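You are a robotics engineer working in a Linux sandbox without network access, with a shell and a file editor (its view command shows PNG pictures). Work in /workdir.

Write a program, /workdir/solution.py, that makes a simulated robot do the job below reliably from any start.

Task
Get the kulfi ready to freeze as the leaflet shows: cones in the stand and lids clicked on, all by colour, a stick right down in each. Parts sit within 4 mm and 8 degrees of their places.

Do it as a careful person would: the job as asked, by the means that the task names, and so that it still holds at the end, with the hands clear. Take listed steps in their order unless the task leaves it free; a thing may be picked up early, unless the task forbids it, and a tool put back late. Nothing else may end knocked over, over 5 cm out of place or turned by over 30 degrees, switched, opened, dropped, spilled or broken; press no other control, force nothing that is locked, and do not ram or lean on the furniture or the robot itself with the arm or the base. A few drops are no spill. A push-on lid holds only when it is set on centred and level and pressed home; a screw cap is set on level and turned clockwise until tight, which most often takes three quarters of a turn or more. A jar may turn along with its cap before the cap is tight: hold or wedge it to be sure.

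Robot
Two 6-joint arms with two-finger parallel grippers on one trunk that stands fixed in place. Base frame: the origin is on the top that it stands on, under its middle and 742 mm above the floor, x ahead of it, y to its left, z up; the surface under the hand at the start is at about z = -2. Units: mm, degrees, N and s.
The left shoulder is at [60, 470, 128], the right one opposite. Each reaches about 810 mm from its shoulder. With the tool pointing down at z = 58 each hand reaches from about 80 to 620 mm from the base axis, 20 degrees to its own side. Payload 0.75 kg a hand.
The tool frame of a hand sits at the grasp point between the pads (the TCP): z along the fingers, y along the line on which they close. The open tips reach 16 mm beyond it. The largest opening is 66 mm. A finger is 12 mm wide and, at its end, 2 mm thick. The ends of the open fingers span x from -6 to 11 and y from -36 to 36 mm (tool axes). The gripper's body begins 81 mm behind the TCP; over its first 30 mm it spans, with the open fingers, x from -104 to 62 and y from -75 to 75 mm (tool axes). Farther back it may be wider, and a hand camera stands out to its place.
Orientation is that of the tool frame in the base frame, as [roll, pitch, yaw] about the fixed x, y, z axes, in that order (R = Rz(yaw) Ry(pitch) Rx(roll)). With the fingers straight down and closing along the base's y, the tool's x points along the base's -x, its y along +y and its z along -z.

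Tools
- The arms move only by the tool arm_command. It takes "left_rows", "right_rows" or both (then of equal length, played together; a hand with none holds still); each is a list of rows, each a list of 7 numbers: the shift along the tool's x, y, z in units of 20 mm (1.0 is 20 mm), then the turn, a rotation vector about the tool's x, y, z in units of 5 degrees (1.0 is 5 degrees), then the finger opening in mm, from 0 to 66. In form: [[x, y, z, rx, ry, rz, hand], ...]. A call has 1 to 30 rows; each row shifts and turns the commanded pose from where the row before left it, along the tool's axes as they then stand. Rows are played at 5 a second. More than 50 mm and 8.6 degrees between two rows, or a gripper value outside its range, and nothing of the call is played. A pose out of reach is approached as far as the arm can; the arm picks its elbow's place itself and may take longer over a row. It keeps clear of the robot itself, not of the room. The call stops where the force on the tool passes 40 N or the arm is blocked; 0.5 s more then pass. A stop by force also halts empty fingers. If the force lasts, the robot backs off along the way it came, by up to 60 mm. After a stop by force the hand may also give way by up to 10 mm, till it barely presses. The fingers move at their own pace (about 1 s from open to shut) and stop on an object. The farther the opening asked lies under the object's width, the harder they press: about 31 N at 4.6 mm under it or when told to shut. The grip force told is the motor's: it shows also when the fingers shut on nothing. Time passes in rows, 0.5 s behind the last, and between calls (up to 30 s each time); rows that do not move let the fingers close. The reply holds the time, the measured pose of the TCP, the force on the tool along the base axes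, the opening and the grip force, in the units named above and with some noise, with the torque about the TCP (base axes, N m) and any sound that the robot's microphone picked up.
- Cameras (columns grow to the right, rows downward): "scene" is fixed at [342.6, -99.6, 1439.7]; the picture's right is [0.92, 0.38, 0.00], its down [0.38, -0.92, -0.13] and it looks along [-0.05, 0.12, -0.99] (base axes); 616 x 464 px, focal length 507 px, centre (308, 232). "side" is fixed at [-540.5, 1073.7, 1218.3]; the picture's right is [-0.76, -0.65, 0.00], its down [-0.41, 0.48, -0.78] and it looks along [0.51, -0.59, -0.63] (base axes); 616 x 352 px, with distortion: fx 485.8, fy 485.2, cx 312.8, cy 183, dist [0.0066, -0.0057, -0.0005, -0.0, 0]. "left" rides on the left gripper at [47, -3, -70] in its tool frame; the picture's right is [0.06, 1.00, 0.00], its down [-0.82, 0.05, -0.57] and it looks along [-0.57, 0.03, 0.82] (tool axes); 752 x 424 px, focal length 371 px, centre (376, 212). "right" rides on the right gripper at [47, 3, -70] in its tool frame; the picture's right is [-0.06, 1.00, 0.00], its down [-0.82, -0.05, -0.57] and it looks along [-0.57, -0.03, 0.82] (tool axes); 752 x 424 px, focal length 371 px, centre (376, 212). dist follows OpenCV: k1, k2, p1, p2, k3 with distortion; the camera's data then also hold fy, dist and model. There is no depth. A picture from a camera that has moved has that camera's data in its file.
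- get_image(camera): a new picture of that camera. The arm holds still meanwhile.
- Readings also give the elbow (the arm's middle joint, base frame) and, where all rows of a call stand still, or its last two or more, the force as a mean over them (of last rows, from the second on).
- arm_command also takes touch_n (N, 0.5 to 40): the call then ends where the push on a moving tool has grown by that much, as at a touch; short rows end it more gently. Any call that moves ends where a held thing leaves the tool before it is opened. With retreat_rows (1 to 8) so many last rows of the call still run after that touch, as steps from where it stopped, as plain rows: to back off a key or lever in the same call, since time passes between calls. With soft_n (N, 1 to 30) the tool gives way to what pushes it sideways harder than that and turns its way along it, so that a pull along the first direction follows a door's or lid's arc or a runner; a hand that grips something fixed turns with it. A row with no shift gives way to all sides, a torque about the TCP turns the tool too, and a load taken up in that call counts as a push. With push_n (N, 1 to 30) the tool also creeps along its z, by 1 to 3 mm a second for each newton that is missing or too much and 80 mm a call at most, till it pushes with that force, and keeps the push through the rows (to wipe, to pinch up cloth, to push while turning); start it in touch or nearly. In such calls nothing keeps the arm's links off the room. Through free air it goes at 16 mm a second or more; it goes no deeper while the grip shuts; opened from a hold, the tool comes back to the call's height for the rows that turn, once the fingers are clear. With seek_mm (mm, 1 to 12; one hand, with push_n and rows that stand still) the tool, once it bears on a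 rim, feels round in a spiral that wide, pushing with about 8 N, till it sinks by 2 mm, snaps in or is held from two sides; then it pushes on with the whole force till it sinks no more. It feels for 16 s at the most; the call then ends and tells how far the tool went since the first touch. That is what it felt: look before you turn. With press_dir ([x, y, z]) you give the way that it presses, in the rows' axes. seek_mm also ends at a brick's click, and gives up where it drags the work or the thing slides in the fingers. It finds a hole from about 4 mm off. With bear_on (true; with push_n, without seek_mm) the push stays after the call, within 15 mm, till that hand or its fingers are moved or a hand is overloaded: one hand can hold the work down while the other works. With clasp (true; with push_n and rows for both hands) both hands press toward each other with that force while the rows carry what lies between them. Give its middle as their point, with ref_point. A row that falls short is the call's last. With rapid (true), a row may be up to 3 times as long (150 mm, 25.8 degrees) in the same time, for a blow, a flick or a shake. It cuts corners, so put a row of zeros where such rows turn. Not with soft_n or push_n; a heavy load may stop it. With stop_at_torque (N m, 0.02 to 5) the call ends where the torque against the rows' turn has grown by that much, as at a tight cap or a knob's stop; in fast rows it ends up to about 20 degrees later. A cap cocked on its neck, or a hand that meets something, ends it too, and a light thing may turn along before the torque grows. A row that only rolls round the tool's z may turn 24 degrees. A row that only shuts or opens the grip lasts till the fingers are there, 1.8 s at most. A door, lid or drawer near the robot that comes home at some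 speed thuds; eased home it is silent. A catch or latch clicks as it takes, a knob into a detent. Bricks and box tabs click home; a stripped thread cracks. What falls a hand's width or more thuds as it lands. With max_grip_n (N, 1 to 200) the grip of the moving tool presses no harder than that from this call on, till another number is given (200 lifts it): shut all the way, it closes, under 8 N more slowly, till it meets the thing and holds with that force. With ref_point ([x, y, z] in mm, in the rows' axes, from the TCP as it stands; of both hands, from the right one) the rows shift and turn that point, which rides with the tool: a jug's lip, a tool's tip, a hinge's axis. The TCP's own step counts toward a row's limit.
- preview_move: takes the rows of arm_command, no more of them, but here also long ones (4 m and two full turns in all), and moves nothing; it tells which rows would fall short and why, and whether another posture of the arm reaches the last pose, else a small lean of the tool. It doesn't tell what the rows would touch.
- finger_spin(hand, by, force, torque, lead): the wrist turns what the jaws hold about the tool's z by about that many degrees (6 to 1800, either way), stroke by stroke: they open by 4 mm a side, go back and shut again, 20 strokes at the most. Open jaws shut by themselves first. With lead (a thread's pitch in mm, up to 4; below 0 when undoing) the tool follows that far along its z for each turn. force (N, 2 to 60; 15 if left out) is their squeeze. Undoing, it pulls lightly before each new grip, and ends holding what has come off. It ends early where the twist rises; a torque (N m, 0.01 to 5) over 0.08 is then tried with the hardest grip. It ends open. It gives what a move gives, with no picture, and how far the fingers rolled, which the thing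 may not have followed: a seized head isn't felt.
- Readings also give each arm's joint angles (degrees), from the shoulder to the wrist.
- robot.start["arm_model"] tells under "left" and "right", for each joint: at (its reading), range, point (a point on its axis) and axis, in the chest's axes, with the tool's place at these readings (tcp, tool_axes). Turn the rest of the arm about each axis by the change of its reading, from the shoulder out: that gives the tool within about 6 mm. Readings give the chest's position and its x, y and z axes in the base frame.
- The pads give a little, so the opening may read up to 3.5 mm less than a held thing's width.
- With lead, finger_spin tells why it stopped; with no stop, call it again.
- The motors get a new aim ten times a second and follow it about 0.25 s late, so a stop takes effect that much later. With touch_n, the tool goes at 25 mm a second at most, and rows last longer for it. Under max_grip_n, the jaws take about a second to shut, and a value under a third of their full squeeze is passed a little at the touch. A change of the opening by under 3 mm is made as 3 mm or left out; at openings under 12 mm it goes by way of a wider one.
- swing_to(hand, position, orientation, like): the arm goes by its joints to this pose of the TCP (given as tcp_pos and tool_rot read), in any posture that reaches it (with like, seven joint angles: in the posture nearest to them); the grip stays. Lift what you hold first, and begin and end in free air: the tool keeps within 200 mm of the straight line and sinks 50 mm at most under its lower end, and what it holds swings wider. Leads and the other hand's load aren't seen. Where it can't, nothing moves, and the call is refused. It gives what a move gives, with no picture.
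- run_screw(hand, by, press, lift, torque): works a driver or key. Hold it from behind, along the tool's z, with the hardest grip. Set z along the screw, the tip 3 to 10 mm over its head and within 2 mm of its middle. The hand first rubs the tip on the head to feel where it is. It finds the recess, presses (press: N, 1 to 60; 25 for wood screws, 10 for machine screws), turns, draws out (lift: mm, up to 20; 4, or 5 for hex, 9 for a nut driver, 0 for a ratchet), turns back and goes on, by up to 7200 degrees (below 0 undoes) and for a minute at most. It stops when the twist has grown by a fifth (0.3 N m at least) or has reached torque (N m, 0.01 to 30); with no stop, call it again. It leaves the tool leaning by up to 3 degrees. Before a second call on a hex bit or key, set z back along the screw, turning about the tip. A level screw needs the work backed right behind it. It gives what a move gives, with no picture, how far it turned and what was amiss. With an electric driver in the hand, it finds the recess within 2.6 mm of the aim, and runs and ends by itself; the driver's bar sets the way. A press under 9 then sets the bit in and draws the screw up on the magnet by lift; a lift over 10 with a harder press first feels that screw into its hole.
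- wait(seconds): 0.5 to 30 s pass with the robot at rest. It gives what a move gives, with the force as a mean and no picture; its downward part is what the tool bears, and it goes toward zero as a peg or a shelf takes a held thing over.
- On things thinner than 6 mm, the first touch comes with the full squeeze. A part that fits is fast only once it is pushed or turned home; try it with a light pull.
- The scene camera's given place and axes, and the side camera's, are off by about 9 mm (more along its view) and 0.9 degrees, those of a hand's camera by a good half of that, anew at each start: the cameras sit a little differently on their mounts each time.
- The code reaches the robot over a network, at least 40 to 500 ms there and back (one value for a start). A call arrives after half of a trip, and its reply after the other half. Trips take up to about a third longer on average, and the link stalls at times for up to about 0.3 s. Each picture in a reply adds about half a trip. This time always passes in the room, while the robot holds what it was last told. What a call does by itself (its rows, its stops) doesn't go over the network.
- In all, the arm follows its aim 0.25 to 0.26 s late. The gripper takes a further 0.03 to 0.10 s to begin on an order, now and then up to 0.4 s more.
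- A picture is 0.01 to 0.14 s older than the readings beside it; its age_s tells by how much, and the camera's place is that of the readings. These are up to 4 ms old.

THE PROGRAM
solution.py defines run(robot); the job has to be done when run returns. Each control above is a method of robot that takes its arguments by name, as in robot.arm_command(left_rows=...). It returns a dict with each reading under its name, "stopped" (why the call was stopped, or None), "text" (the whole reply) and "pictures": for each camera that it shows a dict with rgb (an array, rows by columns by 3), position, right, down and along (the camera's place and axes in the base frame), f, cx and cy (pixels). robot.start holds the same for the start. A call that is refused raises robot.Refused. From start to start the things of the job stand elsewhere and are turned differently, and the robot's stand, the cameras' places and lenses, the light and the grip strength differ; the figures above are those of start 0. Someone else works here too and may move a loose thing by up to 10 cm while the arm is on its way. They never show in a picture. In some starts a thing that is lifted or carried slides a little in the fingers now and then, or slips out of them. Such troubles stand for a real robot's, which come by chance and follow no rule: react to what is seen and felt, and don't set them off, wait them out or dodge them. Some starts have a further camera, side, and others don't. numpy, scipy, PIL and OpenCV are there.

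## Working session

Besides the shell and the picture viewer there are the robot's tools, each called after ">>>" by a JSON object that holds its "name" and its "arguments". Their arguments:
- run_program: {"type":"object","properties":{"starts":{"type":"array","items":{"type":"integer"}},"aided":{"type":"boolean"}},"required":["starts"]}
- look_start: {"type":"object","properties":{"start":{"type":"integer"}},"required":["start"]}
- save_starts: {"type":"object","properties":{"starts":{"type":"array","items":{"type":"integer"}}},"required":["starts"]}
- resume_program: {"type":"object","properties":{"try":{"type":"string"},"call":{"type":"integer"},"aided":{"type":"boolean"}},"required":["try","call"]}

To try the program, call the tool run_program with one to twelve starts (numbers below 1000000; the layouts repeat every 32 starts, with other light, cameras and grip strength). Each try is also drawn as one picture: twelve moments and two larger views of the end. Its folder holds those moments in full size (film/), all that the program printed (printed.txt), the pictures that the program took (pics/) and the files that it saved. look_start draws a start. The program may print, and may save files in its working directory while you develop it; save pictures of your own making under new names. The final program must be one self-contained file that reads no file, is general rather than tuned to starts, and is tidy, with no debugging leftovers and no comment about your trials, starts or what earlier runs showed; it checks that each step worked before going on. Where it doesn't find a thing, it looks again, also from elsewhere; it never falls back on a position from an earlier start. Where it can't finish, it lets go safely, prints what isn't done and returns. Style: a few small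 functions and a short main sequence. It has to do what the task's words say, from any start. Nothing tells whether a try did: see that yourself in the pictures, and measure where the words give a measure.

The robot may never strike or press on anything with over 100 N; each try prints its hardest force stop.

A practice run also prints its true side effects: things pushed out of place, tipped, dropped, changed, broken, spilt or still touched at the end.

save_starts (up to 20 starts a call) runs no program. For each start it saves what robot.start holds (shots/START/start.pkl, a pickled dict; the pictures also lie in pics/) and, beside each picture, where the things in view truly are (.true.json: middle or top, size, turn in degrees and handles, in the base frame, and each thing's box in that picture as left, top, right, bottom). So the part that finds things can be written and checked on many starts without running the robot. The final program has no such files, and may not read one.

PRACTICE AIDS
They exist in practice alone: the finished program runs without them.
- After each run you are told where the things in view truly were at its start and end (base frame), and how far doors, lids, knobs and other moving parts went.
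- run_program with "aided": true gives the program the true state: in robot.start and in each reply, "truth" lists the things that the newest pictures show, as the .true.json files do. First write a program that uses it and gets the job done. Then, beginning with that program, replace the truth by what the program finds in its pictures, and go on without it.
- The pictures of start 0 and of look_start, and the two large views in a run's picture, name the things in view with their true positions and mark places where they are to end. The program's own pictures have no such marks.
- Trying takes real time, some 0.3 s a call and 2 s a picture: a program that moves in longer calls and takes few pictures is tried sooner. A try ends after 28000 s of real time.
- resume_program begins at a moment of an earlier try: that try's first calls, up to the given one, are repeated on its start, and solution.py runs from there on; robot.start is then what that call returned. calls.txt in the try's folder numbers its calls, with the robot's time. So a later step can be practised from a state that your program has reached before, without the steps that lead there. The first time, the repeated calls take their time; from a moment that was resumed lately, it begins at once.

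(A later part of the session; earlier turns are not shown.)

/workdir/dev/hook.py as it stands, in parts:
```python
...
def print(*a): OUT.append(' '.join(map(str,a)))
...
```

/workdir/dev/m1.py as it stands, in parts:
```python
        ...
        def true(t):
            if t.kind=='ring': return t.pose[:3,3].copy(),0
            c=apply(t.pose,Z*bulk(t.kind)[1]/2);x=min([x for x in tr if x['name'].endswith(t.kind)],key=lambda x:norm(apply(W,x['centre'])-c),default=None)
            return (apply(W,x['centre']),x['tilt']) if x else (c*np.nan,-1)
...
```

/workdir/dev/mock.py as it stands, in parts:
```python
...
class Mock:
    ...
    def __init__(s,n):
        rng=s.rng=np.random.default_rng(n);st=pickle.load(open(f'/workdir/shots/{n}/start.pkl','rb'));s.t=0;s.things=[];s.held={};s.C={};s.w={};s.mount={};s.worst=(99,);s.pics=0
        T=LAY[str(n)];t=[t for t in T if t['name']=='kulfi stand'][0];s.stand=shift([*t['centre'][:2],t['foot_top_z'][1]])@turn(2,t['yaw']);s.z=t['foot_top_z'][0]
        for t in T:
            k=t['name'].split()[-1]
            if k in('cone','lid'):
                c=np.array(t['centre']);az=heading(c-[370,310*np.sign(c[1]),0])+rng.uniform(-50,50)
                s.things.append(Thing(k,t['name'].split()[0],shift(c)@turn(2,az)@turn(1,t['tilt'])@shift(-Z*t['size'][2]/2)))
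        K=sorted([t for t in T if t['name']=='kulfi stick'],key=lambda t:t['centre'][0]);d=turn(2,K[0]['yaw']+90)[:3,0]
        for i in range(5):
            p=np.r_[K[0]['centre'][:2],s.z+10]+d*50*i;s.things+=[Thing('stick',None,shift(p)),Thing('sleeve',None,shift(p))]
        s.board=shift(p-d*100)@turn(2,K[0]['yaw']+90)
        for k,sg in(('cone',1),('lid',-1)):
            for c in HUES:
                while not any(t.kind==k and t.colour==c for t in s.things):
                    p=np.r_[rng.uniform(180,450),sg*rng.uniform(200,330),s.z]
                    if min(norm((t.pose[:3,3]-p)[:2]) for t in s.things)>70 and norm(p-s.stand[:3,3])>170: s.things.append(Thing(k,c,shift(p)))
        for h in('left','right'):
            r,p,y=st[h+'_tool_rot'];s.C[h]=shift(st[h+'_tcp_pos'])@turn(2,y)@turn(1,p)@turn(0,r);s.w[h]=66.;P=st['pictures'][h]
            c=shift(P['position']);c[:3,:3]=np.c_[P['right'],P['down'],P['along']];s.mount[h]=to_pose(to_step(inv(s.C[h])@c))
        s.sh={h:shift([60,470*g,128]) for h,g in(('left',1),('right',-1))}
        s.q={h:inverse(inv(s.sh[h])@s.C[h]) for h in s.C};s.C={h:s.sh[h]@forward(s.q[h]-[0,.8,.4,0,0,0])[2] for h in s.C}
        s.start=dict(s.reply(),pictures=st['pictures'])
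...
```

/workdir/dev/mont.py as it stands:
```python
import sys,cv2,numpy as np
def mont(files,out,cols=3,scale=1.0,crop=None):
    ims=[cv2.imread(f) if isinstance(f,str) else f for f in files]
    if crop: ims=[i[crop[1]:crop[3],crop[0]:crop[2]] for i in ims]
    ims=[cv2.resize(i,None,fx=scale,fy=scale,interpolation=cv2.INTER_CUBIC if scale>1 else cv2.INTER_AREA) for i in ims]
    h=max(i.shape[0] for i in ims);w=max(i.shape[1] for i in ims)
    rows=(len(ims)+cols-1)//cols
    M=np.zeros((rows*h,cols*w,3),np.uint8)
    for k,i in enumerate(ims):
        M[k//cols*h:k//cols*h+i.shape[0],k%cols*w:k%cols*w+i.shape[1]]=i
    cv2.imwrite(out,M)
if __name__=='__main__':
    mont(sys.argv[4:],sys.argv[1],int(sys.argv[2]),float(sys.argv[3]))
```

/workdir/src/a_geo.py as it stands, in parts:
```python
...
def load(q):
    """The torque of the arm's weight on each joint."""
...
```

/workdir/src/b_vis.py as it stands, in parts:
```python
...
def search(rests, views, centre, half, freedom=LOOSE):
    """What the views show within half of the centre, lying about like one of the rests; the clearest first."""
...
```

```bash
cd /workdir && cat runs/017_start17/out.txt | cut -c1-200 | sed -n 91,108p; cat dev/calls.py dev/show.py dev/rep.py; cd dev; python calls.py 017_start17 232 246 orange; python calls.py 017_start17 300 338 orange
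```

```text
[942 2448s] cone blue 5 [312. 327.  75.]
   M locate cone [945, 947] 0.36 [0. 0. 0.] z -47.7 d[ 6.7 -3.7  5.3] tilt 21/4.7 bl
[981 2582s] found cone bl0.53/bl
fit_part: the blue cone isn't where it should be
[987 2591s] cone blue 7 [311. 328.  78.]
   M locate cone [990, 992] 0.48 [-1.5  1.3 -1.9] z -45.3 d[ 5.5 -4.3  3.8] tilt 21/12.5 bl
   M pick cone [994] 0.59 [1.2 0.1 0.4] z -44.9 d[ 4.3 -4.5  3.4] tilt 21/12.4 bl miss[ 0.2  0.5 -0.4]
   M line_up ring [1001, 1003] 0.9 [-0.5  0.9  0.3] z 0.3 lean 0.0
   M measure_hold cone [1005] 0.72 [ 3.8 -2.1  1.1] z 26.4 d[ 0.8 -2.   3.1] tilt 7/2.8 bl
   E [-64.  31.  59.   1.  86. 145.] hold [ 4.4 -0.2  7.3] [ 3.5 -2.1] 38.1
     20:1.2,20.5 12:1.1,11.5 6:0.8,8.6 3:0.6,2.8 2:0.5,2.2 -10:0.5,-10.2 -25:0.8,-25.2 -38:0.4,-38.3 -47:0.3,-46.9
   M locate cone [1018, 1020] 0.87 [-0.7 -1.2  0.1] z -46.5 d[1.  0.2 0.1] tilt 2/1.3 bl
[1020 2649s] lid blue 1 [ 196. -254.    9.]
   M locate lid [1024, 1026] 0.87 [0.5 0.4 0.6] z -54.7 d[-0.   0.6  0.7] tilt 0/0.9 bl
   M pick lid [1028] 0.8 [0.2 0.2 0.6] z -54.1 d[-0.2  0.3  0.1] tilt 0/0.7 bl miss[-0.2  0.5  0.4]
   M line_up cone [1035, 1037] 0.62 [ 0.7 -0.1 -0.3] z -46.8 d[0.4 0.4 0.3] tilt 2/1.3 bl
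   M measure_hold lid [1039] 0.81 [ 0.3 -0.4 -1.4] z 62.3 d[0.6 1.1 1.7] tilt 0/1.6 bl
   E [ 63.  33.  60.   2.  82. 124.] hold [-0.7  0.1  9.3] [8.3 0.3] 45.4
"""calls.py run lo hi [name]: the calls in that range"""
from base import *
L,F=LG(sys.argv[1]);lo,hi=int(sys.argv[2]),int(sys.argv[3])
for e in L:
    if lo<=e['n']<=hi:
        r=e['r'];h=e.get('h') or [k for k in e['kw'] if 'rows' in k][0][:-5]
        T=[f"{t['name'][:2]}{t['name'].split()[-1][0]}{np.int32(t['centre'])}t{t['tilt']}" for t in r.get('truth') or [] if any(n in t['name'] for n in sys.argv[4:])]
        x=[l[:70] for l in r['text'].split('\n') if not l.startswith(('left','right','chest','clock','stops so','hardest'))] if 'jpg' not in e else ''
        print(e['n'],h[0],[w for w in e.get('where',['']) if w not in('play','slide')][-1],*((np.int32(r[h+'_force']),r[h+'_grip_width'],r[h+'_grasp_force']) if 'jpg' not in e else ['pic']),*T,*x)
"""show.py run n1 n2 ... : pictures with the best fits made in them"""
from base import *
L,F=LG(sys.argv[1]);P=[e for e in L if 'jpg' in e];out=[];scale=.7;cols=3;plain=False;sel=[]
for a in sys.argv[2:]:
    if a[0]=='s': scale=float(a[1:]);cols=int(2.2/scale)
    elif a=='plain': plain=True
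    elif '-' in a: lo,hi=map(int,a.split('-'));sel+=[e for e in P if lo<=e['n']<=hi]
    else: sel.append(min(P,key=lambda e:abs(e['n']-int(a))))
for e in sel:
    v=VW(e);im=cv2.resize(v.rgb[...,::-1],None,fx=scale,fy=scale,interpolation=cv2.INTER_AREA if scale<1 else cv2.INTER_CUBIC)
    for kind in [] if plain else list(PROFILES)+['stand']:
      for t in distinct([Thing(k,c,p,s) for ns,k,c,p,s,_ in F if e['n'] in ns and k==kind],25)[:7]:
        px=v.project(v.expect(t)[0])*scale
        for p in px:
            if np.abs(p).max()<1e4: cv2.circle(im,tuple(np.int32(np.round(p))),int(scale>1),(255,0,255) if kind!='cone' else (0,0,255),-1)
        cv2.putText(im,f'{t.support:.2f}',tuple(np.int32(np.clip(px.max(0),15,im.shape[1::-1])-[30,3])),0,.45,(0,255,255),1)
    cv2.putText(im,f"{e['n']} {e['h'][0]} {' '.join(e['where'][-2:])}",(4,im.shape[0]-6),0,.5,(0,255,0),1);out.append(im)
mont(out,'/tmp/m.png',min(cols,len(out)))
"""rebuild arms and room at call n of a logged run"""
from base import *
import types
def state(run,n):
    L,F=LG(run);st=pickle.load(open('/workdir/shots/0/start.pkl','rb'));R=types.SimpleNamespace(start=st);room=Room();A={h:Arm(R,h,room) for h in('left','right')};A['left'].other,A['right'].other=A['right'],A['left']
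    x=[e['cal'] for e in L if 'cal' in e][-1];e=[e for e in L if 'jpg' in e and e['n']<=n][-1]
    for h,er in zip(A,x[6:].reshape(2,-1)):
        A[h].errors=er;A[h].note([k for k in L if k['name']=='arm_command' and k['n']<=n][-1]['r']);p=[k for k in L if 'jpg' in k and k['h']==h][0];A[h].mount=inv(p['tool'])@p['camera']
    room.stand=Thing('stand',None,e['stand']);room.things=[Thing(*t) for t in e['things']];room.surveyed=True
    return L,F,room,A
232 l pick pic orc[473  83  14]t84 orl[ 495 -215   18]t0
233 l pick [-2  1  2] 62.1 0.0 orc[473  83  14]t84 orl[ 495 -215   18]t0
234 l pick [-9  9  1] 62.1 0.2 orc[473  83  14]t84 orl[ 495 -215   18]t0
235 l pick [1 0 3] 62.1 0.1 orc[473  83  14]t84 orl[ 495 -215   18]t0
236 l grip [ 4 -4  5] 39.2 29.8 orc[472  83  14]t85 orl[ 495 -215   18]t0
237 l pick [ 0  0 -5] 39.2 30.2 orc[473  82  86]t85 orl[ 495 -215   18]t0
238 l travel [  2 -10   0] 39.2 29.8 orc[100 147 125]t88 orl[ 495 -215   18]t0
239 l go_aside [0 0 3] 39.2 29.7 orc[ 99 147  85]t88 orl[ 495 -215   18]t0
240 l grip [1 0 0] 19.2 0.1 orc[174  68  14]t84 orl[ 495 -215   18]t0 stopped in row 2 (left hand): the held thing left the tool; the comman
241 l grip [0 1 0] 0.0 21.6 orc[174  68  14]t84 orl[ 495 -215   18]t0
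242 l grip [0 0 0] 20.0 0.0 orc[174  68  14]t84 orl[ 495 -215   18]t0
243 l back_off [ 0 -1 -5] 20.0 0.1 orc[174  68  14]t84 orl[ 495 -215   18]t0
244 r grip [-1  0 -2] 65.9 0.0 orc[174  68  14]t84 orl[ 495 -215   18]t0
245 r grip [-2  0 -3] 65.9 0.0 orc[174  68  14]t84 orl[ 495 -215   18]t0
246 r back_off [ -8   0 -14] 65.9 0.1 orc[174  68  14]t84 orl[ 495 -215   18]t0
300 l grip [ 0 -1  3] 38.3 5.0 orc[132  92  80]t71 orl[ 495 -215   18]t0
301 l grip [ 0 -1  3] 37.8 28.4 orc[132  92  79]t71 orl[ 495 -215   18]t0
302 l swing_upright pic orc[132  92  79]t71 orl[ 495 -215   18]t0
303 l swing_upright [ 0 -1 -6] 37.8 28.4 orc[132  92 129]t71 orl[ 495 -215   18]t0
304 l  [-17   1  -8] 37.8 29.0 orc[525 252 302]t24 orl[ 495 -215   18]t0
305 l travel [1 0 0] 37.5 27.4 orc[621 293 149]t20 orl[ 495 -215   18]t0 stopped in row 11 (left hand): the force on the tool passed its limit 
306 l grip [-1  0  0] 37.5 28.1 orc[621 293 148]t21 orl[ 495 -215   18]t0
307 l back_off [ 4  0 -4] 37.5 28.1 orc[621 294 148]t21 orl[ 495 -215   18]t0
308 r grip [-2  0 -4] 65.9 0.0 orc[621 294 148]t21 orl[ 495 -215   18]t0
309 r grip [-2  0 -3] 65.9 0.0 orc[622 294 148]t21 orl[ 495 -215   18]t0
310 r back_off [-10  -2 -16] 65.9 0.0 orc[622 294 148]t21 orl[ 495 -215   18]t0
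311 r travel [ 8  1 10] 65.9 0.1 orc[622 294 148]t21 orl[ 495 -215   18]t0
312 l travel [8 0 5] 37.5 27.7 orc[608 304 133]t18 orl[ 495 -215   18]t0
313 l peek pic orc[608 304 133]t18 orl[ 495 -215   18]t0
314 l travel [-5 -1  0] 37.5 28.3 orc[312 303 153]t16 orl[ 495 -215   18]t0 stopped in row 17 (left hand): the force on the tool passed its limit 
315 l grip [-5 -2 -1] 37.5 28.0 orc[313 303 153]t16 orl[ 495 -215   18]t0
316 l back_off [ 1 -1 -7] 37.5 27.7 orc[314 303 204]t16 orl[ 495 -215   18]t0
317 r grip [-3  0 -3] 65.9 0.0 orc[314 303 205]t16 orl[ 495 -215   18]t0
318 r grip [-2  0 -4] 65.9 0.1 orc[314 303 205]t16 orl[ 495 -215   18]t0
319 r back_off [ -9  -1 -17] 65.9 0.0 orc[314 303 205]t16 orl[ 495 -215   18]t0
320 r travel [9 1 9] 65.9 0.1 orc[314 303 205]t16 orl[ 495 -215   18]t0
321 l travel [6 1 4] 37.5 27.9 orc[595 322 152]t40 orl[ 495 -215   18]t0 stopped in row 16 (left hand): the force on the tool passed its limit 
322 l grip [6 2 4] 37.5 26.8 orc[595 322 152]t40 orl[ 495 -215   18]t0
323 l back_off [ 7  1 -2] 37.5 27.9 orc[595 322 154]t40 orl[ 495 -215   18]t0
324 r grip [-2  0 -3] 65.9 0.1 orc[595 322 154]t40 orl[ 495 -215   18]t0
325 r grip [-2  0 -4] 65.9 0.0 orc[595 322 154]t40 orl[ 495 -215   18]t0
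326 r back_off [-10  -2 -17] 65.9 0.1 orc[595 322 155]t40 orl[ 495 -215   18]t0
327 r travel [8 0 9] 65.9 0.1 orc[595 322 155]t40 orl[ 495 -215   18]t0
328 l travel [8 1 1] 37.5 27.5 orc[571 338 134]t40 orl[ 495 -215   18]t0
329 l peek pic orc[571 338 133]t40 orl[ 495 -215   18]t0
330 l travel [ 8  0 -2] 37.5 27.2 orc[232 269 132]t42 orl[ 495 -215   18]t0
331 l peek pic orc[232 269 132]t42 orl[ 495 -215   18]t0
332 l travel [-7  8  0] 37.5 27.4 orc[435  -8 126]t42 orl[ 495 -215   18]t0
333 l line_up pic orc[435  -8 126]t42 orl[ 495 -215   18]t0
334 l grip [-7  7  0] 37.5 27.4 orc[435  -8 126]t42 orl[ 495 -215   18]t0
335 l back_off [ 0 -1 -6] 37.5 27.2 orc[436  -8 192]t43 orl[ 495 -215   18]t0
336 r grip [8 1 9] 65.9 0.1 orc[436  -8 192]t43 orl[ 495 -215   18]t0
337 r grip [8 1 9] 65.9 0.0 orc[436  -8 192]t43 orl[ 495 -215   18]t0
338 r back_off [-10  -2 -16] 65.9 0.1 orc[436  -8 192]t43 orl[ 495 -215   18]t0
```

View /workdir/runs/017_start17/film.png

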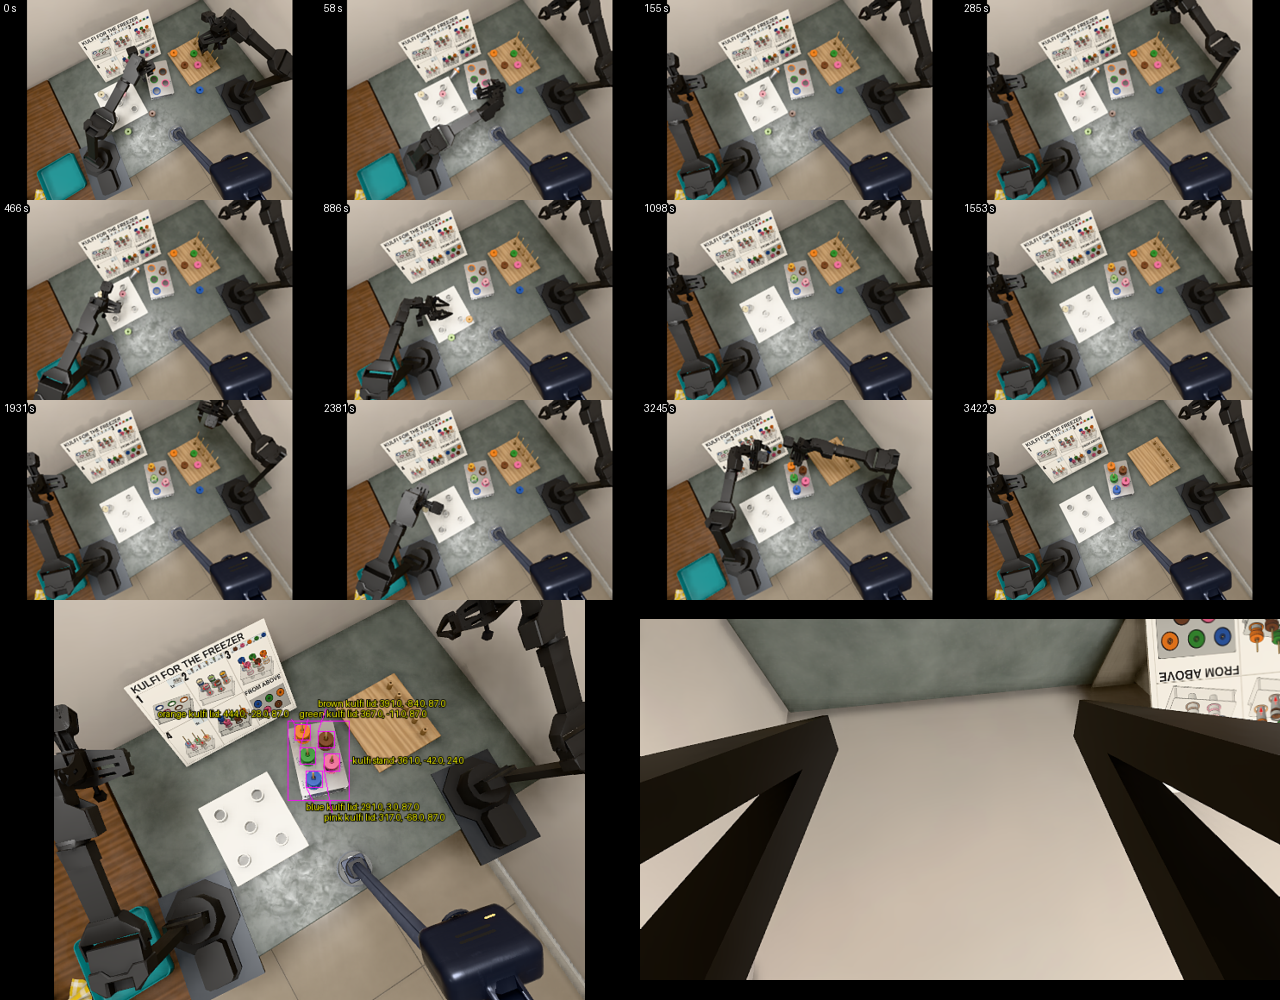

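```bash
cd /workdir && for f in runs/016_*/out.txt runs/017_*/out.txt; do awk -v f=$(basename $(dirname $f)) '/^\[/{on=($3=="cone" && $5>45)} on{print (/^\[/? f:"") $0}' $f | grep -v "line_up\|^     \|M locate" | cut -c1-150; done
```

```text
016_start10[154 442s] cone orange 84 [379. 114.   9.]
   M pick cone [161] 0.59 [ 0.8  1.4 -0. ] z -42.7 d[-1.  -0.7  1.2] tilt 84/83.9 or miss[ 0.3  1.5 -0.2]
   M measure_hold cone [171] 0.85 [ 0.8 -2.5 -2.9] z -38.7 d[-0.9 -0.6  1.2] tilt 17/17.7 or
fit_part: it isn't in its place yet
016_start10[261 674s] cone green 85 [ 81. 252.  10.]
   M pick cone [270] 0.65 [-0.2  0.   0.5] z -40.7 d[-0.8 -0.3 -0.6] tilt 84/84.2 gr miss[ 1.2  0.  -0.9]
   M measure_hold cone [280] 0.88 [-1.8 -2.  -3.5] z -37.2 d[-1.1 -0.6  0.5] tilt 25/24.5 gr
   M measure_hold cone [287] 0.81 [ 0.1 -0.1 -0.2] z 24.2 d[-1.1 -0.3  2.3] tilt 0/0.5 gr
   E [-64.  23.  76.  -0.  51.   1.] hold [-1.5  0.2 10.5] [-28.7  -0.1] 40.3
016_start14[154 422s] cone orange 84 [543. 269.  11.]
   M pick cone [161] 0.52 [-0.5  0.1  0.2] z -45.2 d[ 0.8 -0.3  3.6] tilt 84/83.7 or miss[ 0.2 -0.5 -0.2]
   M measure_hold cone [171] 0.65 [ 1.2 -0.2  0.3] z 6.8 d[-0.6  2.5  3.2] tilt 71/69.2 or
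   M measure_hold cone [176] 0.66 [-1.3  1.3  0.6] z 6.6 d[1.1 1.3 1.1] tilt 68/68.8 or
   M measure_hold cone [181] 0.84 [-0.4  0.1 -3.9] z -34.3 d[0.5 0.8 1.1] tilt 26/26.1 or
fit_part: it isn't in its place yet
016_start17[222 542s] cone orange 84 [490.  63.  17.]
   M pick cone [229] 0.52 [0.5 1.  0.8] z -44.3 d[0.5 0.5 1.9] tilt 84/82.7 or miss[ 1.6 -0.5  2.7]
   M measure_hold cone [239] 0.69 [-0.6  0.8  4.3] z 103.5 d[ 10.5 -14.  -72.4] tilt 12/165.3 or
   M measure_hold cone [244] 0.71 [ 0.9 -1.  -4.5] z 97.1 d[ 10.6 -14.5 -67.2] tilt 12/159.7 or
   M measure_hold cone [249] 0.71 [-1.   1.   4.5] z 104.1 d[ 10.6 -13.9 -72. ] tilt 12/165.3 or
   M measure_hold cone [254] 0.71 [-1.5  1.3  6. ] z 108.4 d[ 14.1 -15.7 -77. ] tilt 12/161.7 or
fit_part: the arm has no room there
016_start17[260 612s] cone orange 162 [148. 124. 175.]
fit_part: the arm has no room there
016_start17[266 623s] cone orange 162 [148. 124. 285.]
fit_part: the arm has no room there
016_start17[272 634s] cone orange 162 [148. 124. 364.]
fit_part: the arm has no room there
016_start17[278 644s] cone orange 162 [148. 124. 394.]
fit_part: the arm has no room there
016_start17[284 653s] cone orange 162 [148. 124. 395.]
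fit_part: the arm has no room there
016_start17[290 663s] cone orange 162 [148. 124. 395.]
fit_part: the arm has no room there
016_start17[296 672s] cone orange 162 [148. 124. 395.]
fit_part: the arm has no room there
016_start17[302 682s] cone orange 162 [148. 124. 395.]
fit_part: the arm has no room there
016_start17[308 691s] cone orange 162 [148. 124. 395.]
fit_part: the arm has no room there
016_start17[314 700s] cone orange 162 [148. 124. 395.]
fit_part: the arm has no room there
016_start17[320 710s] cone orange 162 [148. 124. 395.]
fit_part: the arm has no room there
clear_hands: the arm has no room there
clear_hands: the arm has no room there
clear_hands: the arm has no room there
clear_hands: the arm has no room there
clear_hands: the arm has no room there
clear_hands: the arm has no room there
clear_hands: the arm has no room there
clear_hands: the arm has no room there
clear_hands: the arm has no room there
clear_hands: the arm has no room there
clear_hands: the arm has no room there
clear_hands: the arm has no room there
clear_hands: the arm has no room there
clear_hands: the arm has no room there
clear_hands: the arm has no room there
clear_hands: the arm has no room there
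clear_hands: the arm has no room there
clear_hands: the arm has no room there
clear_hands: the arm has no room there
clear_hands: the arm has no room there
clear_hands: the arm has no room there
clear_hands: the arm has no room there
clear_hands: the arm has no room there
clear_hands: the arm has no room there
Not done: blue cone, green cone, orange cone, blue lid, pink lid, green lid, brown lid, orange lid, blue stick, pink stick, green stick, brown stick, 
016_start19[154 468s] cone blue 84 [522. 425.  12.]
   M pick cone [162] 0.58 [-1.3  0.1  0.2] z -44.2 d[-4.4  0.3  1.7] tilt 84/83.9 bl miss[-0.3  0.4 -0.2]
   M measure_hold cone [172] 0.84 [-0.4  0.2 -0.2] z -28.4 d[-1.5 -2.1  2. ] tilt 32/31.2 bl
   M measure_hold cone [179] 0.8 [-0.1  0.3  0.2] z 24.1 d[0.3 0.9 0.4] tilt 0/0.8 bl
   E [-65.  51.  31.   1.  64.   5.] hold [ 1.2 -0.2  6.6] [-35.7   2.3] 39.4
fit_part: it is caught on its way in
016_start19[249 691s] cone orange 82 [415.  10.  15.]
   M pick cone [256] 0.51 [-0.6 -0.6  0.1] z -46.2 d[-0.9  3.   3.1] tilt 84/83.1 or miss[-0.4 -0.4 -0.9]
   M measure_hold cone [266] 0.59 [-0.1  0.1  3.7] z 31.9 d[-0.6 -1.3  2.5] tilt 90/87.8 or
   M measure_hold cone [271] 0.73 [8.2 4.6 0.8] z -32.8 d[-0.8 -1.8  1.3] tilt 4/2.8 or
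   M measure_hold cone [278] 0.78 [ 0.  -0.3  0.2] z 24.3 d[-0.5 -1.4  1.2] tilt 1/0.9 or
   E [-75.  49.  28.   2.  96.   4.] hold [10.5 -0.1  0.5] [-8.1  0.2] 37.1
016_start3[298 733s] cone blue 84 [507. 386.   8.]
   M pick cone [304] 0.53 [-0.1 -0.9  0.8] z -43.6 d[0.  0.7 2. ] tilt 84/83.7 bl miss[ 0.4 -0.5  0. ]
   M measure_hold cone [314] 0.67 [ 0.8 -0.2  2.2] z 11.1 d[-1.   1.2  3.2] tilt 75/72.6 bl
   M measure_hold cone [319] 0.8 [-1.3  2.5 -2.5] z -39.5 d[-0.4  0.7  3.1] tilt 5/4.4 bl
   M measure_hold cone [326] 0.85 [-0.4 -0.1  0.7] z 25.6 d[-0.5  1.1  1.9] tilt 0/0.0 bl
   E [-52.  39.  47.   3.  91. -69.] hold [ 4.7 -0.   5.8] [-1.5 -3.8] 38.4
016_start5[226 622s] cone orange 85 [418.  45.  19.]
   M pick cone [233] 0.43 [-1.8 -1.3 -0.3] z -46.9 d[0.6 1.1 5.4] tilt 84/83.9 or miss[ 0.3 -0.7  0.8]
   M measure_hold cone [243] 0.85 [-1.5  6.2  7.1] z -28.2 d[0.7 0.6 2.7] tilt 18/17.7 or
   M measure_hold cone [250] 0.82 [-0.2  0.7  0.9] z 24.7 d[0.6 0.3 0.8] tilt 1/0.2 or
   E [-74.  39.  49.   0.  70.   1.] hold [ 7.5  0.1 -2.3] [-21.5  -0. ] 36.6
016_start8[191 477s] cone brown 84 [178.  48.  11.]
   M pick cone [198] 0.75 [0.8 1.1 0.8] z -43.0 d[0.1 1.  1.7] tilt 84/84.1 br miss[-0.6 -0.7  1.8]
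   M measure_hold cone [208] 0.61 [-0.1 -0.   0.6] z -11.6 d[2.2 1.2 2. ] tilt 52/52.8 br
   M measure_hold cone [213] 0.82 [-0.  -0.6 -0.7] z -26.6 d[2.1 1.7 2.1] tilt 33/33.3 br
   M measure_hold cone [220] 0.81 [0.  0.2 0.1] z 24.6 d[-0.6  0.7  0.9] tilt 1/0.3 br
   E [-69.  18.  89.   2.  36.  -8.] hold [0.1 0.  7.4] [-37.4   0.1] 40.0
016_start8[236 567s] cone green 83 [190. 445.  10.]
   M pick cone [244] 0.55 [-0.2  1.8  1. ] z -43.7 d[ 5.  -0.1  2.1] tilt 84/83.7 gr miss[ 2.5 -1.7  4.3]
fit_part: it isn't in its place yet
016_start8[263 631s] cone green 75 [183. 301.  21.]
   M pick cone [271] 0.6 [0.5 0.8 0.1] z -43.2 d[2.3 0.9 1.7] tilt 75/74.4 gr miss[ 0.4  0.3 -0. ]
   M measure_hold cone [281] 0.6 [ 0.3 -1.1 -1.3] z -4.9 d[1.5 1.8 2. ] tilt 61/60.4 gr
   M measure_hold cone [286] 0.63 [-0.2  0.1 -0.3] z -5.7 d[1.7 1.5 1.6] tilt 61/60.2 gr
   M measure_hold cone [291] 0.63 [ 1.   1.3 -0.8] z -10.3 d[ 0.6 -0.4  3.4] tilt 60/55.9 gr
   M measure_hold cone [296] 0.78 [-0.8  0.5 -3.8] z -44.3 d[2.1 1.4 2. ] tilt 5/4.6 gr
   M measure_hold cone [304] 0.89 [-0.1 -0.2 -0.1] z 26.1 d[-0.3  0.2  1.4] tilt 0/0.4 gr
   E [-59.  36.  50.  -6.  86.  25.] hold [ 1.  -0.1 12.7] [-9.   0.1] 38.6
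017_start16[233 590s] cone brown 84 [144.  57.  17.]
   M pick cone [241] 0.61 [0.8 0.9 0.6] z -42.2 d[0.  1.  0.8] tilt 84/84.1 br miss[-0.1 -0.5 -0.2]
   M measure_hold cone [251] 0.61 [ 0.   0.2 -0.1] z 1.5 d[0.1 1.  0.5] tilt 65/65.0 br
   M measure_hold cone [256] 0.82 [-1.1  0.5 -2.5] z -25.9 d[0.5 1.3 1.6] tilt 38/38.3 br
   M measure_hold cone [261] 0.83 [-0.3  0.2 -0.4] z -28.3 d[0.3 0.6 2.3] tilt 35/34.7 br
   M measure_hold cone [268] 0.86 [ 0.  -0.2 -0.1] z 23.9 d[0.8 0.6 1.6] tilt 0/0.6 br
   E [-61.  28.  72. -32.  72.  76.] hold [-0.6 -0.   9.8] [-35.3   0. ] 39.9
017_start17[225 527s] cone orange 83 [489.  62.  17.]
   M pick cone [232] 0.51 [-0.1  0.4  0.8] z -44.1 d[0.5 1.2 1.7] tilt 84/82.8 or miss[0.4 0.8 1.5]
fit_part: the left arm fell short: stopped in row 2 (left hand): the held thing left the tool; the commanded pose is now the measured one
017_start17[246 571s] cone orange 86 [109. 123.  83.]
017_start17[269 618s] cone orange 84 [179.  98.  17.]
   M pick cone [277] 0.53 [ 1.7 -0.2  1. ] z -43.5 d[0.1 1.  2.2] tilt 84/84.2 or miss[-0.4 -0.1 -0.1]
   M measure_hold cone [287] 0.56 [0.7 0.7 3.6] z -3.5 d[-1.3 -2.8  5.1] tilt 64/58.2 or
   M measure_hold cone [292] 0.6 [-1.4 -1.   0.5] z 8.3 d[ 0.8 -1.3  3.2] tilt 70/67.2 or
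   M measure_hold cone [297] 0.58 [-0.1  0.   0.1] z 7.1 d[ 0.7 -0.7  3.6] tilt 69/66.0 or
   M measure_hold cone [302] 0.58 [ 0.   0.  -0.1] z 9.2 d[ 0.7 -0.9  3.2] tilt 71/68.4 or
fit_part: the left arm fell short: stopped in row 11 (left hand): the force on the tool passed its limit at 54 N (the readings are from after the stop
017_start17[367 810s] cone orange 95 [ 72. 139.  16.]
   M pick cone [376] 0.52 [-0.   1.4  0.9] z -32.1 d[1.9 0.8 3.9] tilt 95/93.8 or miss[0.8 0.5 0.1]
   M measure_hold cone [387] 0.74 [-9.   0.   4.3] z -33.4 d[0.6 1.2 2.3] tilt 7/7.3 or
fit_part: it isn't in its place yet
017_start18[153 468s] cone brown 84 [195. 268.  10.]
   M pick cone [161] 0.51 [-0.9 -0.3  0.9] z -44.5 d[-1.3 -1.3  2. ] tilt 84/83.9 br miss[-0.8  0.2 -0. ]
   M measure_hold cone [171] 0.78 [ 1.6 -0.9 -2.1] z -25.0 d[-0.7 -0.6  0.5] tilt 40/40.1 br
   M measure_hold cone [176] 0.77 [ 0.1 -0.   0.7] z -17.9 d[-1.3 -1.2  0.2] tilt 46/45.7 br
   M measure_hold cone [181] 0.8 [ 0.1 -0.1 -1.8] z -20.4 d[-1.6 -0.4  0.5] tilt 43/43.4 br
   M measure_hold cone [186] 0.8 [ 0.1 -0.   1.3] z -19.5 d[-0.4 -0.4  0.3] tilt 46/44.8 br
   M measure_hold cone [193] 0.82 [ 0.2 -0.4 -0.6] z 24.5 d[0.  0.2 0. ] tilt 1/1.8 br
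   E [-63.  32.  67.  -3.  40.   1.] hold [3.2 0.  9.1] [-43.5  -0.2] 38.6
017_start20[299 691s] cone blue 84 [411. 398.  17.]
   M pick cone [306] 0.52 [ 1.1 -0.6  0.2] z -43.2 d[-1.5 -0.2  0.6] tilt 84/83.8 bl miss[0.5 0.3 0.2]
   M measure_hold cone [316] 0.58 [ 0.4 -0.8  2.8] z 0.7 d[-1.9 -1.8  2.9] tilt 65/61.4 bl
   M measure_hold cone [321] 0.63 [-0.  -0.   0.5] z 4.2 d[-2.9 -0.3  3.8] tilt 68/63.4 bl
   M measure_hold cone [326] 0.56 [ 0.7  1.7 -0.6] z 2.0 d[-4.2 -3.1  5.8] tilt 70/61.7 bl
fit_part: the left arm fell short: stopped in row 2 (left hand): the held thing left the tool; the commanded pose is now the measured one
017_start20[335 753s] cone blue 65 [110. 158.  89.]
017_start20[359 806s] cone blue 84 [189.  90.  15.]
   M pick cone [366] 0.54 [-0.7  1.3  0.9] z -42.4 d[-0.1  1.1  0.2] tilt 84/84.4 bl miss[-0.8 -0.2  0.3]
   M measure_hold cone [376] 0.83 [ 0.5 -2.4 -3.9] z -42.3 d[-0.1  1.4  1.3] tilt 9/8.9 bl
   M measure_hold cone [383] 0.86 [-0.1  0.1  0.5] z 27.4 d[-0.1  1.3  0.1] tilt 0/0.3 bl
   E [-58.  39.  46.   3.  80. -17.] hold [-0.4 -0.1 10.2] [-18.    2.4] 39.8
017_start21[224 540s] cone orange 84 [314.  54.   8.]
   M pick cone [232] 0.58 [0.  1.5 1.1] z -44.5 d[ 0.9 -0.1  2.7] tilt 84/83.6 or miss[-0.7 -0.3  0. ]
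   M measure_hold cone [242] 0.7 [ 0.2 -1.5  0.9] z 4.1 d[1.5 4.2 5.7] tilt 70/66.0 or
   M measure_hold cone [247] 0.71 [0.4 1.4 0.9] z 12.5 d[1.4 2.  4.8] tilt 75/72.7 or
   M measure_hold cone [252] 0.83 [-0.7  7.   4.3] z -29.1 d[2.  0.5 3.2] tilt 16/16.2 or
fit_part: it isn't in its place yet
017_start23[226 572s] cone green 84 [241. 410.   9.]
   M pick cone [234] 0.54 [ 0.3 -0.4  0.8] z -42.6 d[1.5 0.2 0.2] tilt 84/84.1 gr miss[-0.4 -1.1  0.1]
   M measure_hold cone [245] 0.82 [-0.1 -0.1 -1.9] z -26.9 d[0.4 0.7 0.2] tilt 37/37.5 gr
   M measure_hold cone [250] 0.84 [-0.  0.  0.] z -20.5 d[ 1.1  0.3 -0.5] tilt 42/43.2 gr
   M measure_hold cone [255] 0.84 [0.  0.1 0.1] z -18.7 d[ 0.7  0.5 -0. ] tilt 45/45.6 gr
   M measure_hold cone [260] 0.83 [ 0.  -0.3 -1.9] z -35.9 d[ 1.3  0.4 -0.2] tilt 23/23.1 gr
fit_part: it isn't in its place yet
017_start24[201 527s] cone brown 85 [234.   9.  11.]
   M pick cone [209] 0.54 [0.  0.6 1.3] z -41.8 d[ 0.6  0.3 -0.4] tilt 84/84.4 br miss[ 0.6 -0.4  1.2]
   M measure_hold cone [219] 0.87 [ 1.  -2.5 -5.8] z -43.6 d[-0.   0.5  1.6] tilt 9/8.9 br
fit_part: it isn't in its place yet
017_start26[155 436s] cone orange 84 [465.  56.  11.]
   M pick cone [162] 0.61 [-0.4  1.3  1.1] z -44.2 d[-1.3  2.3  2.4] tilt 85/83.5 or miss[-2.1  1.5 -3.4]
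   M measure_hold cone [172] 0.85 [-2.   7.5  6.7] z -31.1 d[-1.2 -0.6  1.2] tilt 15/15.5 or
fit_part: it isn't in its place yet
017_start27[186 506s] cone brown 84 [145. 159.  12.]
   M pick cone [193] 0.58 [0.8 0.1 1. ] z -41.7 d[ 1.1 -0.5  0.9] tilt 84/85.0 br miss[-0.6  0.7  0.9]
   M measure_hold cone [203] 0.76 [-2.1  0.5 -4. ] z -40.9 d[1.5 0.6 2.2] tilt 16/16.5 br
   M measure_hold cone [210] 0.81 [-0.  -0.  -0.1] z 22.4 d[0.3 0.5 2.1] tilt 0/0.7 br
   E [-70.  44.  42.   0.  70.   6.] hold [-0.4 -0.  11. ] [-26.2  -0.8] 39.9
```

```bash
cd /workdir/dev && python show.py 017_start17 232 277 287 292 302 313 329 331 387 s.7 && python calls.py 017_start17 277 299 "orange kulfi cone"; python calls.py 017_start20 306 332 "blue kulfi cone"
```

```text
277 l pick pic orc[174  68  14]t84
278 l pick [ 1 -1  4] 62.1 0.1 orc[174  68  14]t84
279 l pick [ 0 -1  4] 62.1 0.0 orc[174  68  14]t84
280 l pick [ 0 -1  4] 62.1 0.1 orc[174  68  14]t84
281 l grip [0 0 1] 37.8 30.5 orc[174  68  15]t83
282 l pick [ 0  0 -6] 37.8 29.6 orc[175  68  85]t83
283 l travel [-2  7 -3] 37.8 30.2 orc[133  91 116]t65
284 l go_aside [1 0 3] 37.8 29.7 orc[133  92  77]t65
285 l grip [ 0 -2  2] 38.1 6.6 orc[133  93  75]t64
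286 l grip [ 0 -1  1] 37.8 29.0 orc[133  93  75]t64
287 l swing_upright pic orc[133  93  75]t64
288 l travel [ 0 -2 -5] 37.8 29.3 orc[134  91 120]t70
289 l go_aside [ 0 -1  2] 37.8 29.2 orc[133  92  80]t70
290 l grip [0 0 3] 38.1 7.5 orc[133  92  79]t70
291 l grip [ 0 -1  4] 37.8 28.4 orc[133  92  79]t70
292 l swing_upright pic orc[133  92  79]t70
293 l travel [ 0 -3 -6] 37.8 29.0 orc[133  90 121]t73
294 l go_aside [0 0 2] 37.8 29.1 orc[133  92  81]t73
295 l grip [0 0 3] 38.3 4.4 orc[133  92  80]t69
296 l grip [ 0 -1  3] 37.8 28.0 orc[133  92  79]t69
297 l swing_upright pic orc[133  92  79]t69
298 l travel [ 0 -1 -6] 37.8 28.3 orc[133  91 121]t72
299 l go_aside [ 0 -2  3] 37.8 28.9 orc[133  92  80]t72
306 l pick pic blc[415 371  14]t84
307 l pick [1 0 4] 62.1 0.0 blc[415 371  14]t84
308 l pick [1 0 4] 62.1 0.1 blc[415 371  14]t84
309 l pick [2 0 4] 62.1 0.0 blc[415 371  14]t84
310 l grip [0 1 3] 38.2 22.4 blc[416 370  16]t82
311 l pick [ 0  0 -8] 38.2 21.8 blc[416 372  84]t82
312 l travel [ 2 -7 -1] 38.2 22.0 blc[135 173 118]t70
313 l go_aside [ 1 -2  4] 38.2 21.9 blc[135 173  79]t70
314 l grip [0 0 3] 38.4 7.0 blc[136 174  76]t65
315 l grip [0 0 2] 38.2 20.9 blc[136 174  76]t65
316 l swing_upright pic blc[136 174  76]t65
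317 l travel [ 0  0 -8] 38.2 21.6 blc[ 88 138 117]t71
318 l go_aside [ 0 -1  4] 38.2 21.3 blc[ 89 137  81]t71
319 l grip [-1  0  2] 38.4 5.0 blc[ 90 138  79]t68
320 l grip [0 0 1] 38.2 21.2 blc[ 90 138  79]t68
321 l swing_upright pic blc[ 90 138  79]t68
322 l travel [-1  0 -7] 38.2 21.6 blc[ 90 138 120]t71
323 l go_aside [ 0 -1  4] 38.2 21.2 blc[ 89 137  81]t71
324 l grip [0 0 2] 38.4 4.6 blc[ 88 137  80]t70
325 l grip [0 0 2] 38.2 20.9 blc[ 88 137  80]t70
326 l swing_upright pic blc[ 88 137  80]t70
327 l travel [ 0  0 -7] 38.2 21.4 blc[ 88 139 120]t73
328 l go_aside [0 0 4] 38.2 21.3 blc[ 88 137  83]t73
329 l grip [ 1 -1  1] 25.1 0.0 blc[164 121  15]t84 stopped in row 2 (left hand): the held thing left the tool; the comman
330 l grip [ 0 -2  0] 0.0 16.7 blc[191 117  14]t84
331 l grip [0 0 0] 20.0 0.1 blc[192 117  14]t84
332 l back_off [ 0 -1 -7] 20.0 0.0 blc[192 117  14]t84
```

View /tmp/m.png

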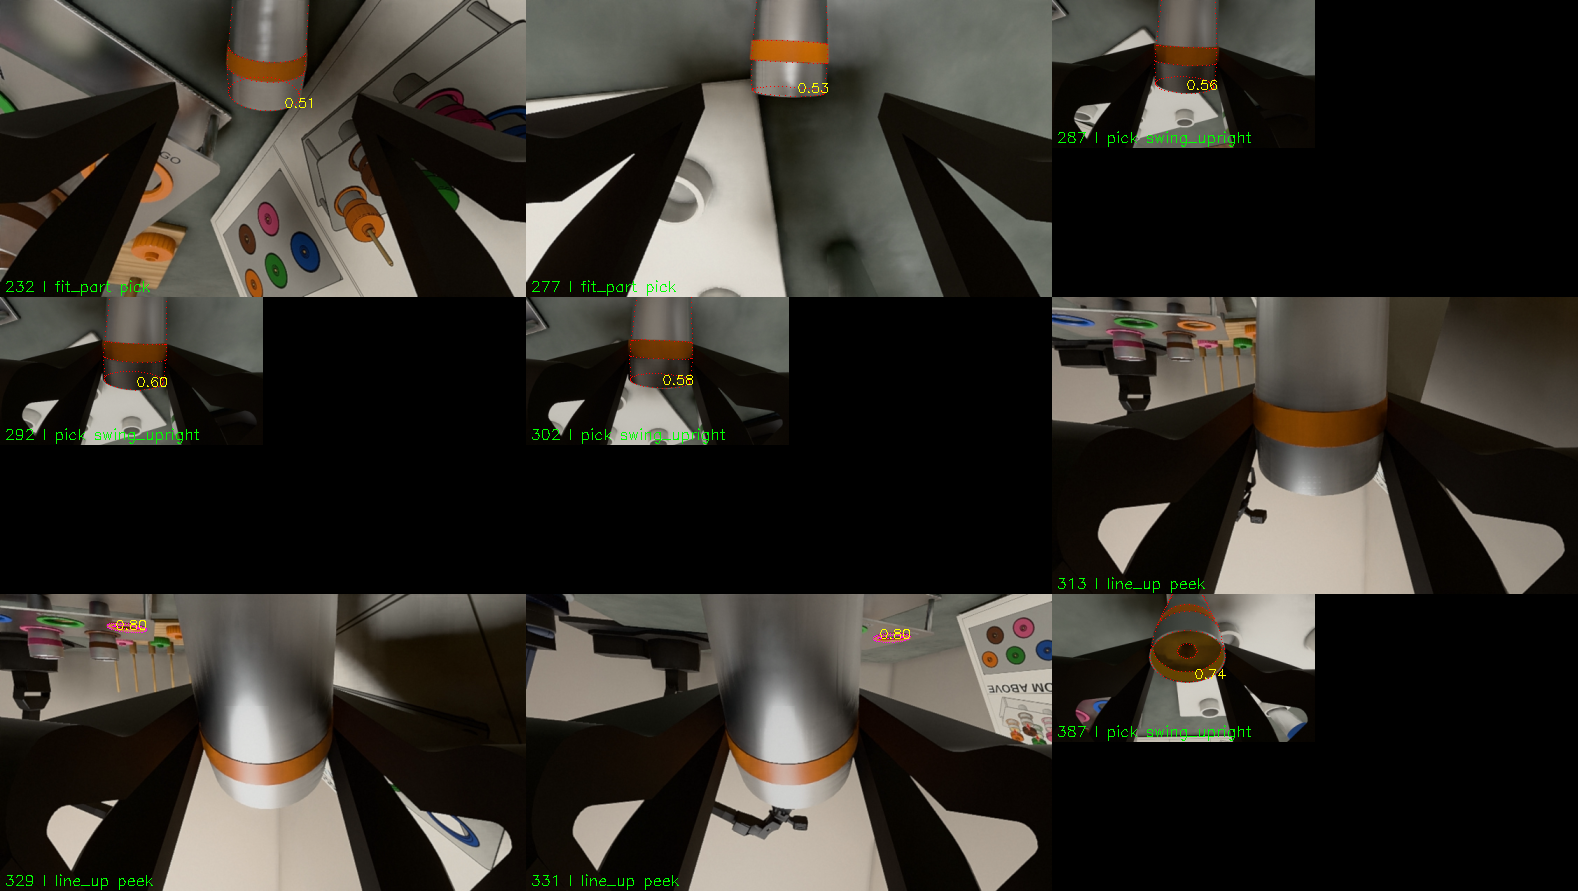

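```bash
cd /workdir/dev && cat base.py | head -40; ls ../shots | tr '\n' ' '; ls ../shots/0/pics; python - <<'E'
import json,glob,numpy as np,re
d=json.load(open('/workdir/shots/0/pics/000_scene.true.json'));print(str(d)[:300])
T=d if isinstance(d,list) else d['things']
print({t['name']:t.get('size') for t in T})
import collections
H=collections.defaultdict(list)
for f in glob.glob('/workdir/runs/01[67]_*/out.txt'):
    for l in open(f):
        if l[0]=='[': k=l.split()[2]
        m=re.search(r'hold \[.*?\] \[\s*([-\d.]+)',l)
        if m and l.startswith('   E'): H[k].append(float(m[1]))
for k,v in H.items(): print(k,len(v),np.percentile(v,[0,2,10,50,90,98,100]))
E
```

```text
import sys,pickle,glob,time;sys.path.insert(0,'/workdir/dev')
import numpy as np
np.set_printoptions(precision=2,suppress=True,linewidth=200)
from mont import mont
for f in sorted(glob.glob('/workdir/src/[a-y]_*.py')): exec(compile(open(f).read(),f,'exec'))
RUNS=[f'007_start{s}' for s in (1,3,7,10,19,21)]
def lv(run): return pickle.load(open(f'/workdir/dev/vw/{run}.pkl','rb'))
def V(e): return View(e['pic'],e['camera'],[(e['tool'],e['opening'])]+([e['other']] if 'other' in e else []))
def tpose(t):
    k=t['name'].split()[-1]
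    if k=='stand': return shift([*t['centre'][:2],t['foot_top_z'][1]])@turn(2,t['yaw'])
    return shift(np.array(t['centre'])-Z*t['size'][2]/2)
def crop(v,things,half=60,scale=4,at=None):
    c=v.project(apply(things[0].pose,outline(things[0].kind,apply(inv(things[0].pose),v.eye))[:,:3])) if at is None else v.project(np.array([at]))
    c=np.round((c.min(0)+c.max(0))/2)-half
    im=cv2.warpAffine(v.rgb[...,::-1].copy(),np.array([[scale,0,-c[0]*scale],[0,scale,-c[1]*scale]],float),(int(2*half*scale),)*2,flags=cv2.INTER_CUBIC)
    for t in things:
        for p in (v.project(apply(t.pose,outline(t.kind,apply(inv(t.pose),v.eye))[:,:3]))-c)*scale:
            if np.abs(p).max()<1e4: cv2.circle(im,tuple(np.int32(np.round(p))),1,(255,0,255) if t.colour not in('pink',) else (255,0,0),-1)
    return im
def LG(run): return pickle.load(open(glob.glob(f'/workdir/runs/{run}/log.pkl')[0],'rb'))
def VW(e,zoom=None): return View(dict(rgb=cv2.imdecode(e['jpg'],1),f=e['f'],cx=376,cy=212),e['camera'],[(e['tool'],e['opening'])]+([e['other']] if 'other' in e else []),zoom or e.get('zoom',1))
0 1 10 11 12 13 14 15 16 17 18 19 2 20 21 23 24 25 26 27 28 29 3 30 31 38 4 5 7 8 9 000_left.json
000_left.png
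000_left.true.json
000_right.json
000_right.png
000_right.true.json
000_scene.json
000_scene.png
000_scene.true.json
000_side.json
000_side.png
000_side.true.json
{'time_s': 0.0, 'things': [{'name': 'kulfi stand', 'centre': [319.0, -7.0, 25.0], 'size': [230.0, 150.0, 54.0], 'yaw': -84.0, 'tilt': 0, 'foot_top_z': [-2.0, 52.0], 'box': [279, 215, 352, 308]}, {'name': 'blue kulfi cone', 'centre': [463.0, 427.0, 50.0], 'size': [41.0, 39.0, 85.0], 'yaw': 85.0, 'til
{'kulfi stand': [230.0, 150.0, 54.0], 'blue kulfi cone': [41.0, 39.0, 85.0], 'kulfi stick': [6.0, 6.0, 135.0], 'green kulfi cone': [41.0, 39.0, 85.0], 'orange kulfi cone': [41.0, 39.0, 85.0], 'pink kulfi cone': [41.0, 39.0, 85.0], 'brown kulfi cone': [41.0, 39.0, 85.0], 'blue kulfi lid': [49.0, 49.0, 22.0], 'green kulfi lid': [49.0, 49.0, 22.0], 'orange kulfi lid': [49.0, 49.0, 22.0], 'pink kulfi lid': [49.0, 49.0, 22.0], 'brown kulfi lid': [49.0, 49.0, 22.0], 'lid board': [250.0, 280.0, 42.0]}
cone 118 [-52.3   -45.898 -36.12  -19.9    -9.6    -3.336  29.2  ]
lid 117 [-1.     1.848  8.4    9.9   24.74  30.568 41.4  ]
stick 114 [-45.2   -43.66  -33.58  -14.8    -9.5    -8.926  -4.8  ]
```

```bash
cd /workdir/dev && cat > top.py <<'E'
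from base import *
import json
out=[]
for s in [0,1,2,3,4,5,38]+list(range(7,22))+list(range(23,32)):
    p=pickle.load(open(f'../shots/{s}/start.pkl','rb'))['pictures']['scene']
    xs,ys=np.meshgrid(np.arange(700,-140,-4.),np.arange(560,-200,-4.),indexing='ij')
    P=np.stack([xs,ys,0*xs],-1)-p['position'];c=P@np.c_[p['right'],p['down'],p['along']]
    uv=c[...,:2]/c[...,2:]*p['f']+[p['cx'],p['cy']]
    im=cv2.remap(p['rgb'][...,::-1].copy(),np.float32(uv),None,cv2.INTER_LINEAR)
    for x in (70,110,150):
        for y in range(120,321,40): cv2.circle(im,(int((560-y)/4),int((700-x)/4)),1,(0,0,255),-1)
    cv2.putText(im,str(s),(2,12),0,.45,(0,255,0),1);out.append(im)
mont(out,'/tmp/m.png',8)
E
python top.py
```

```text
(no output)
```

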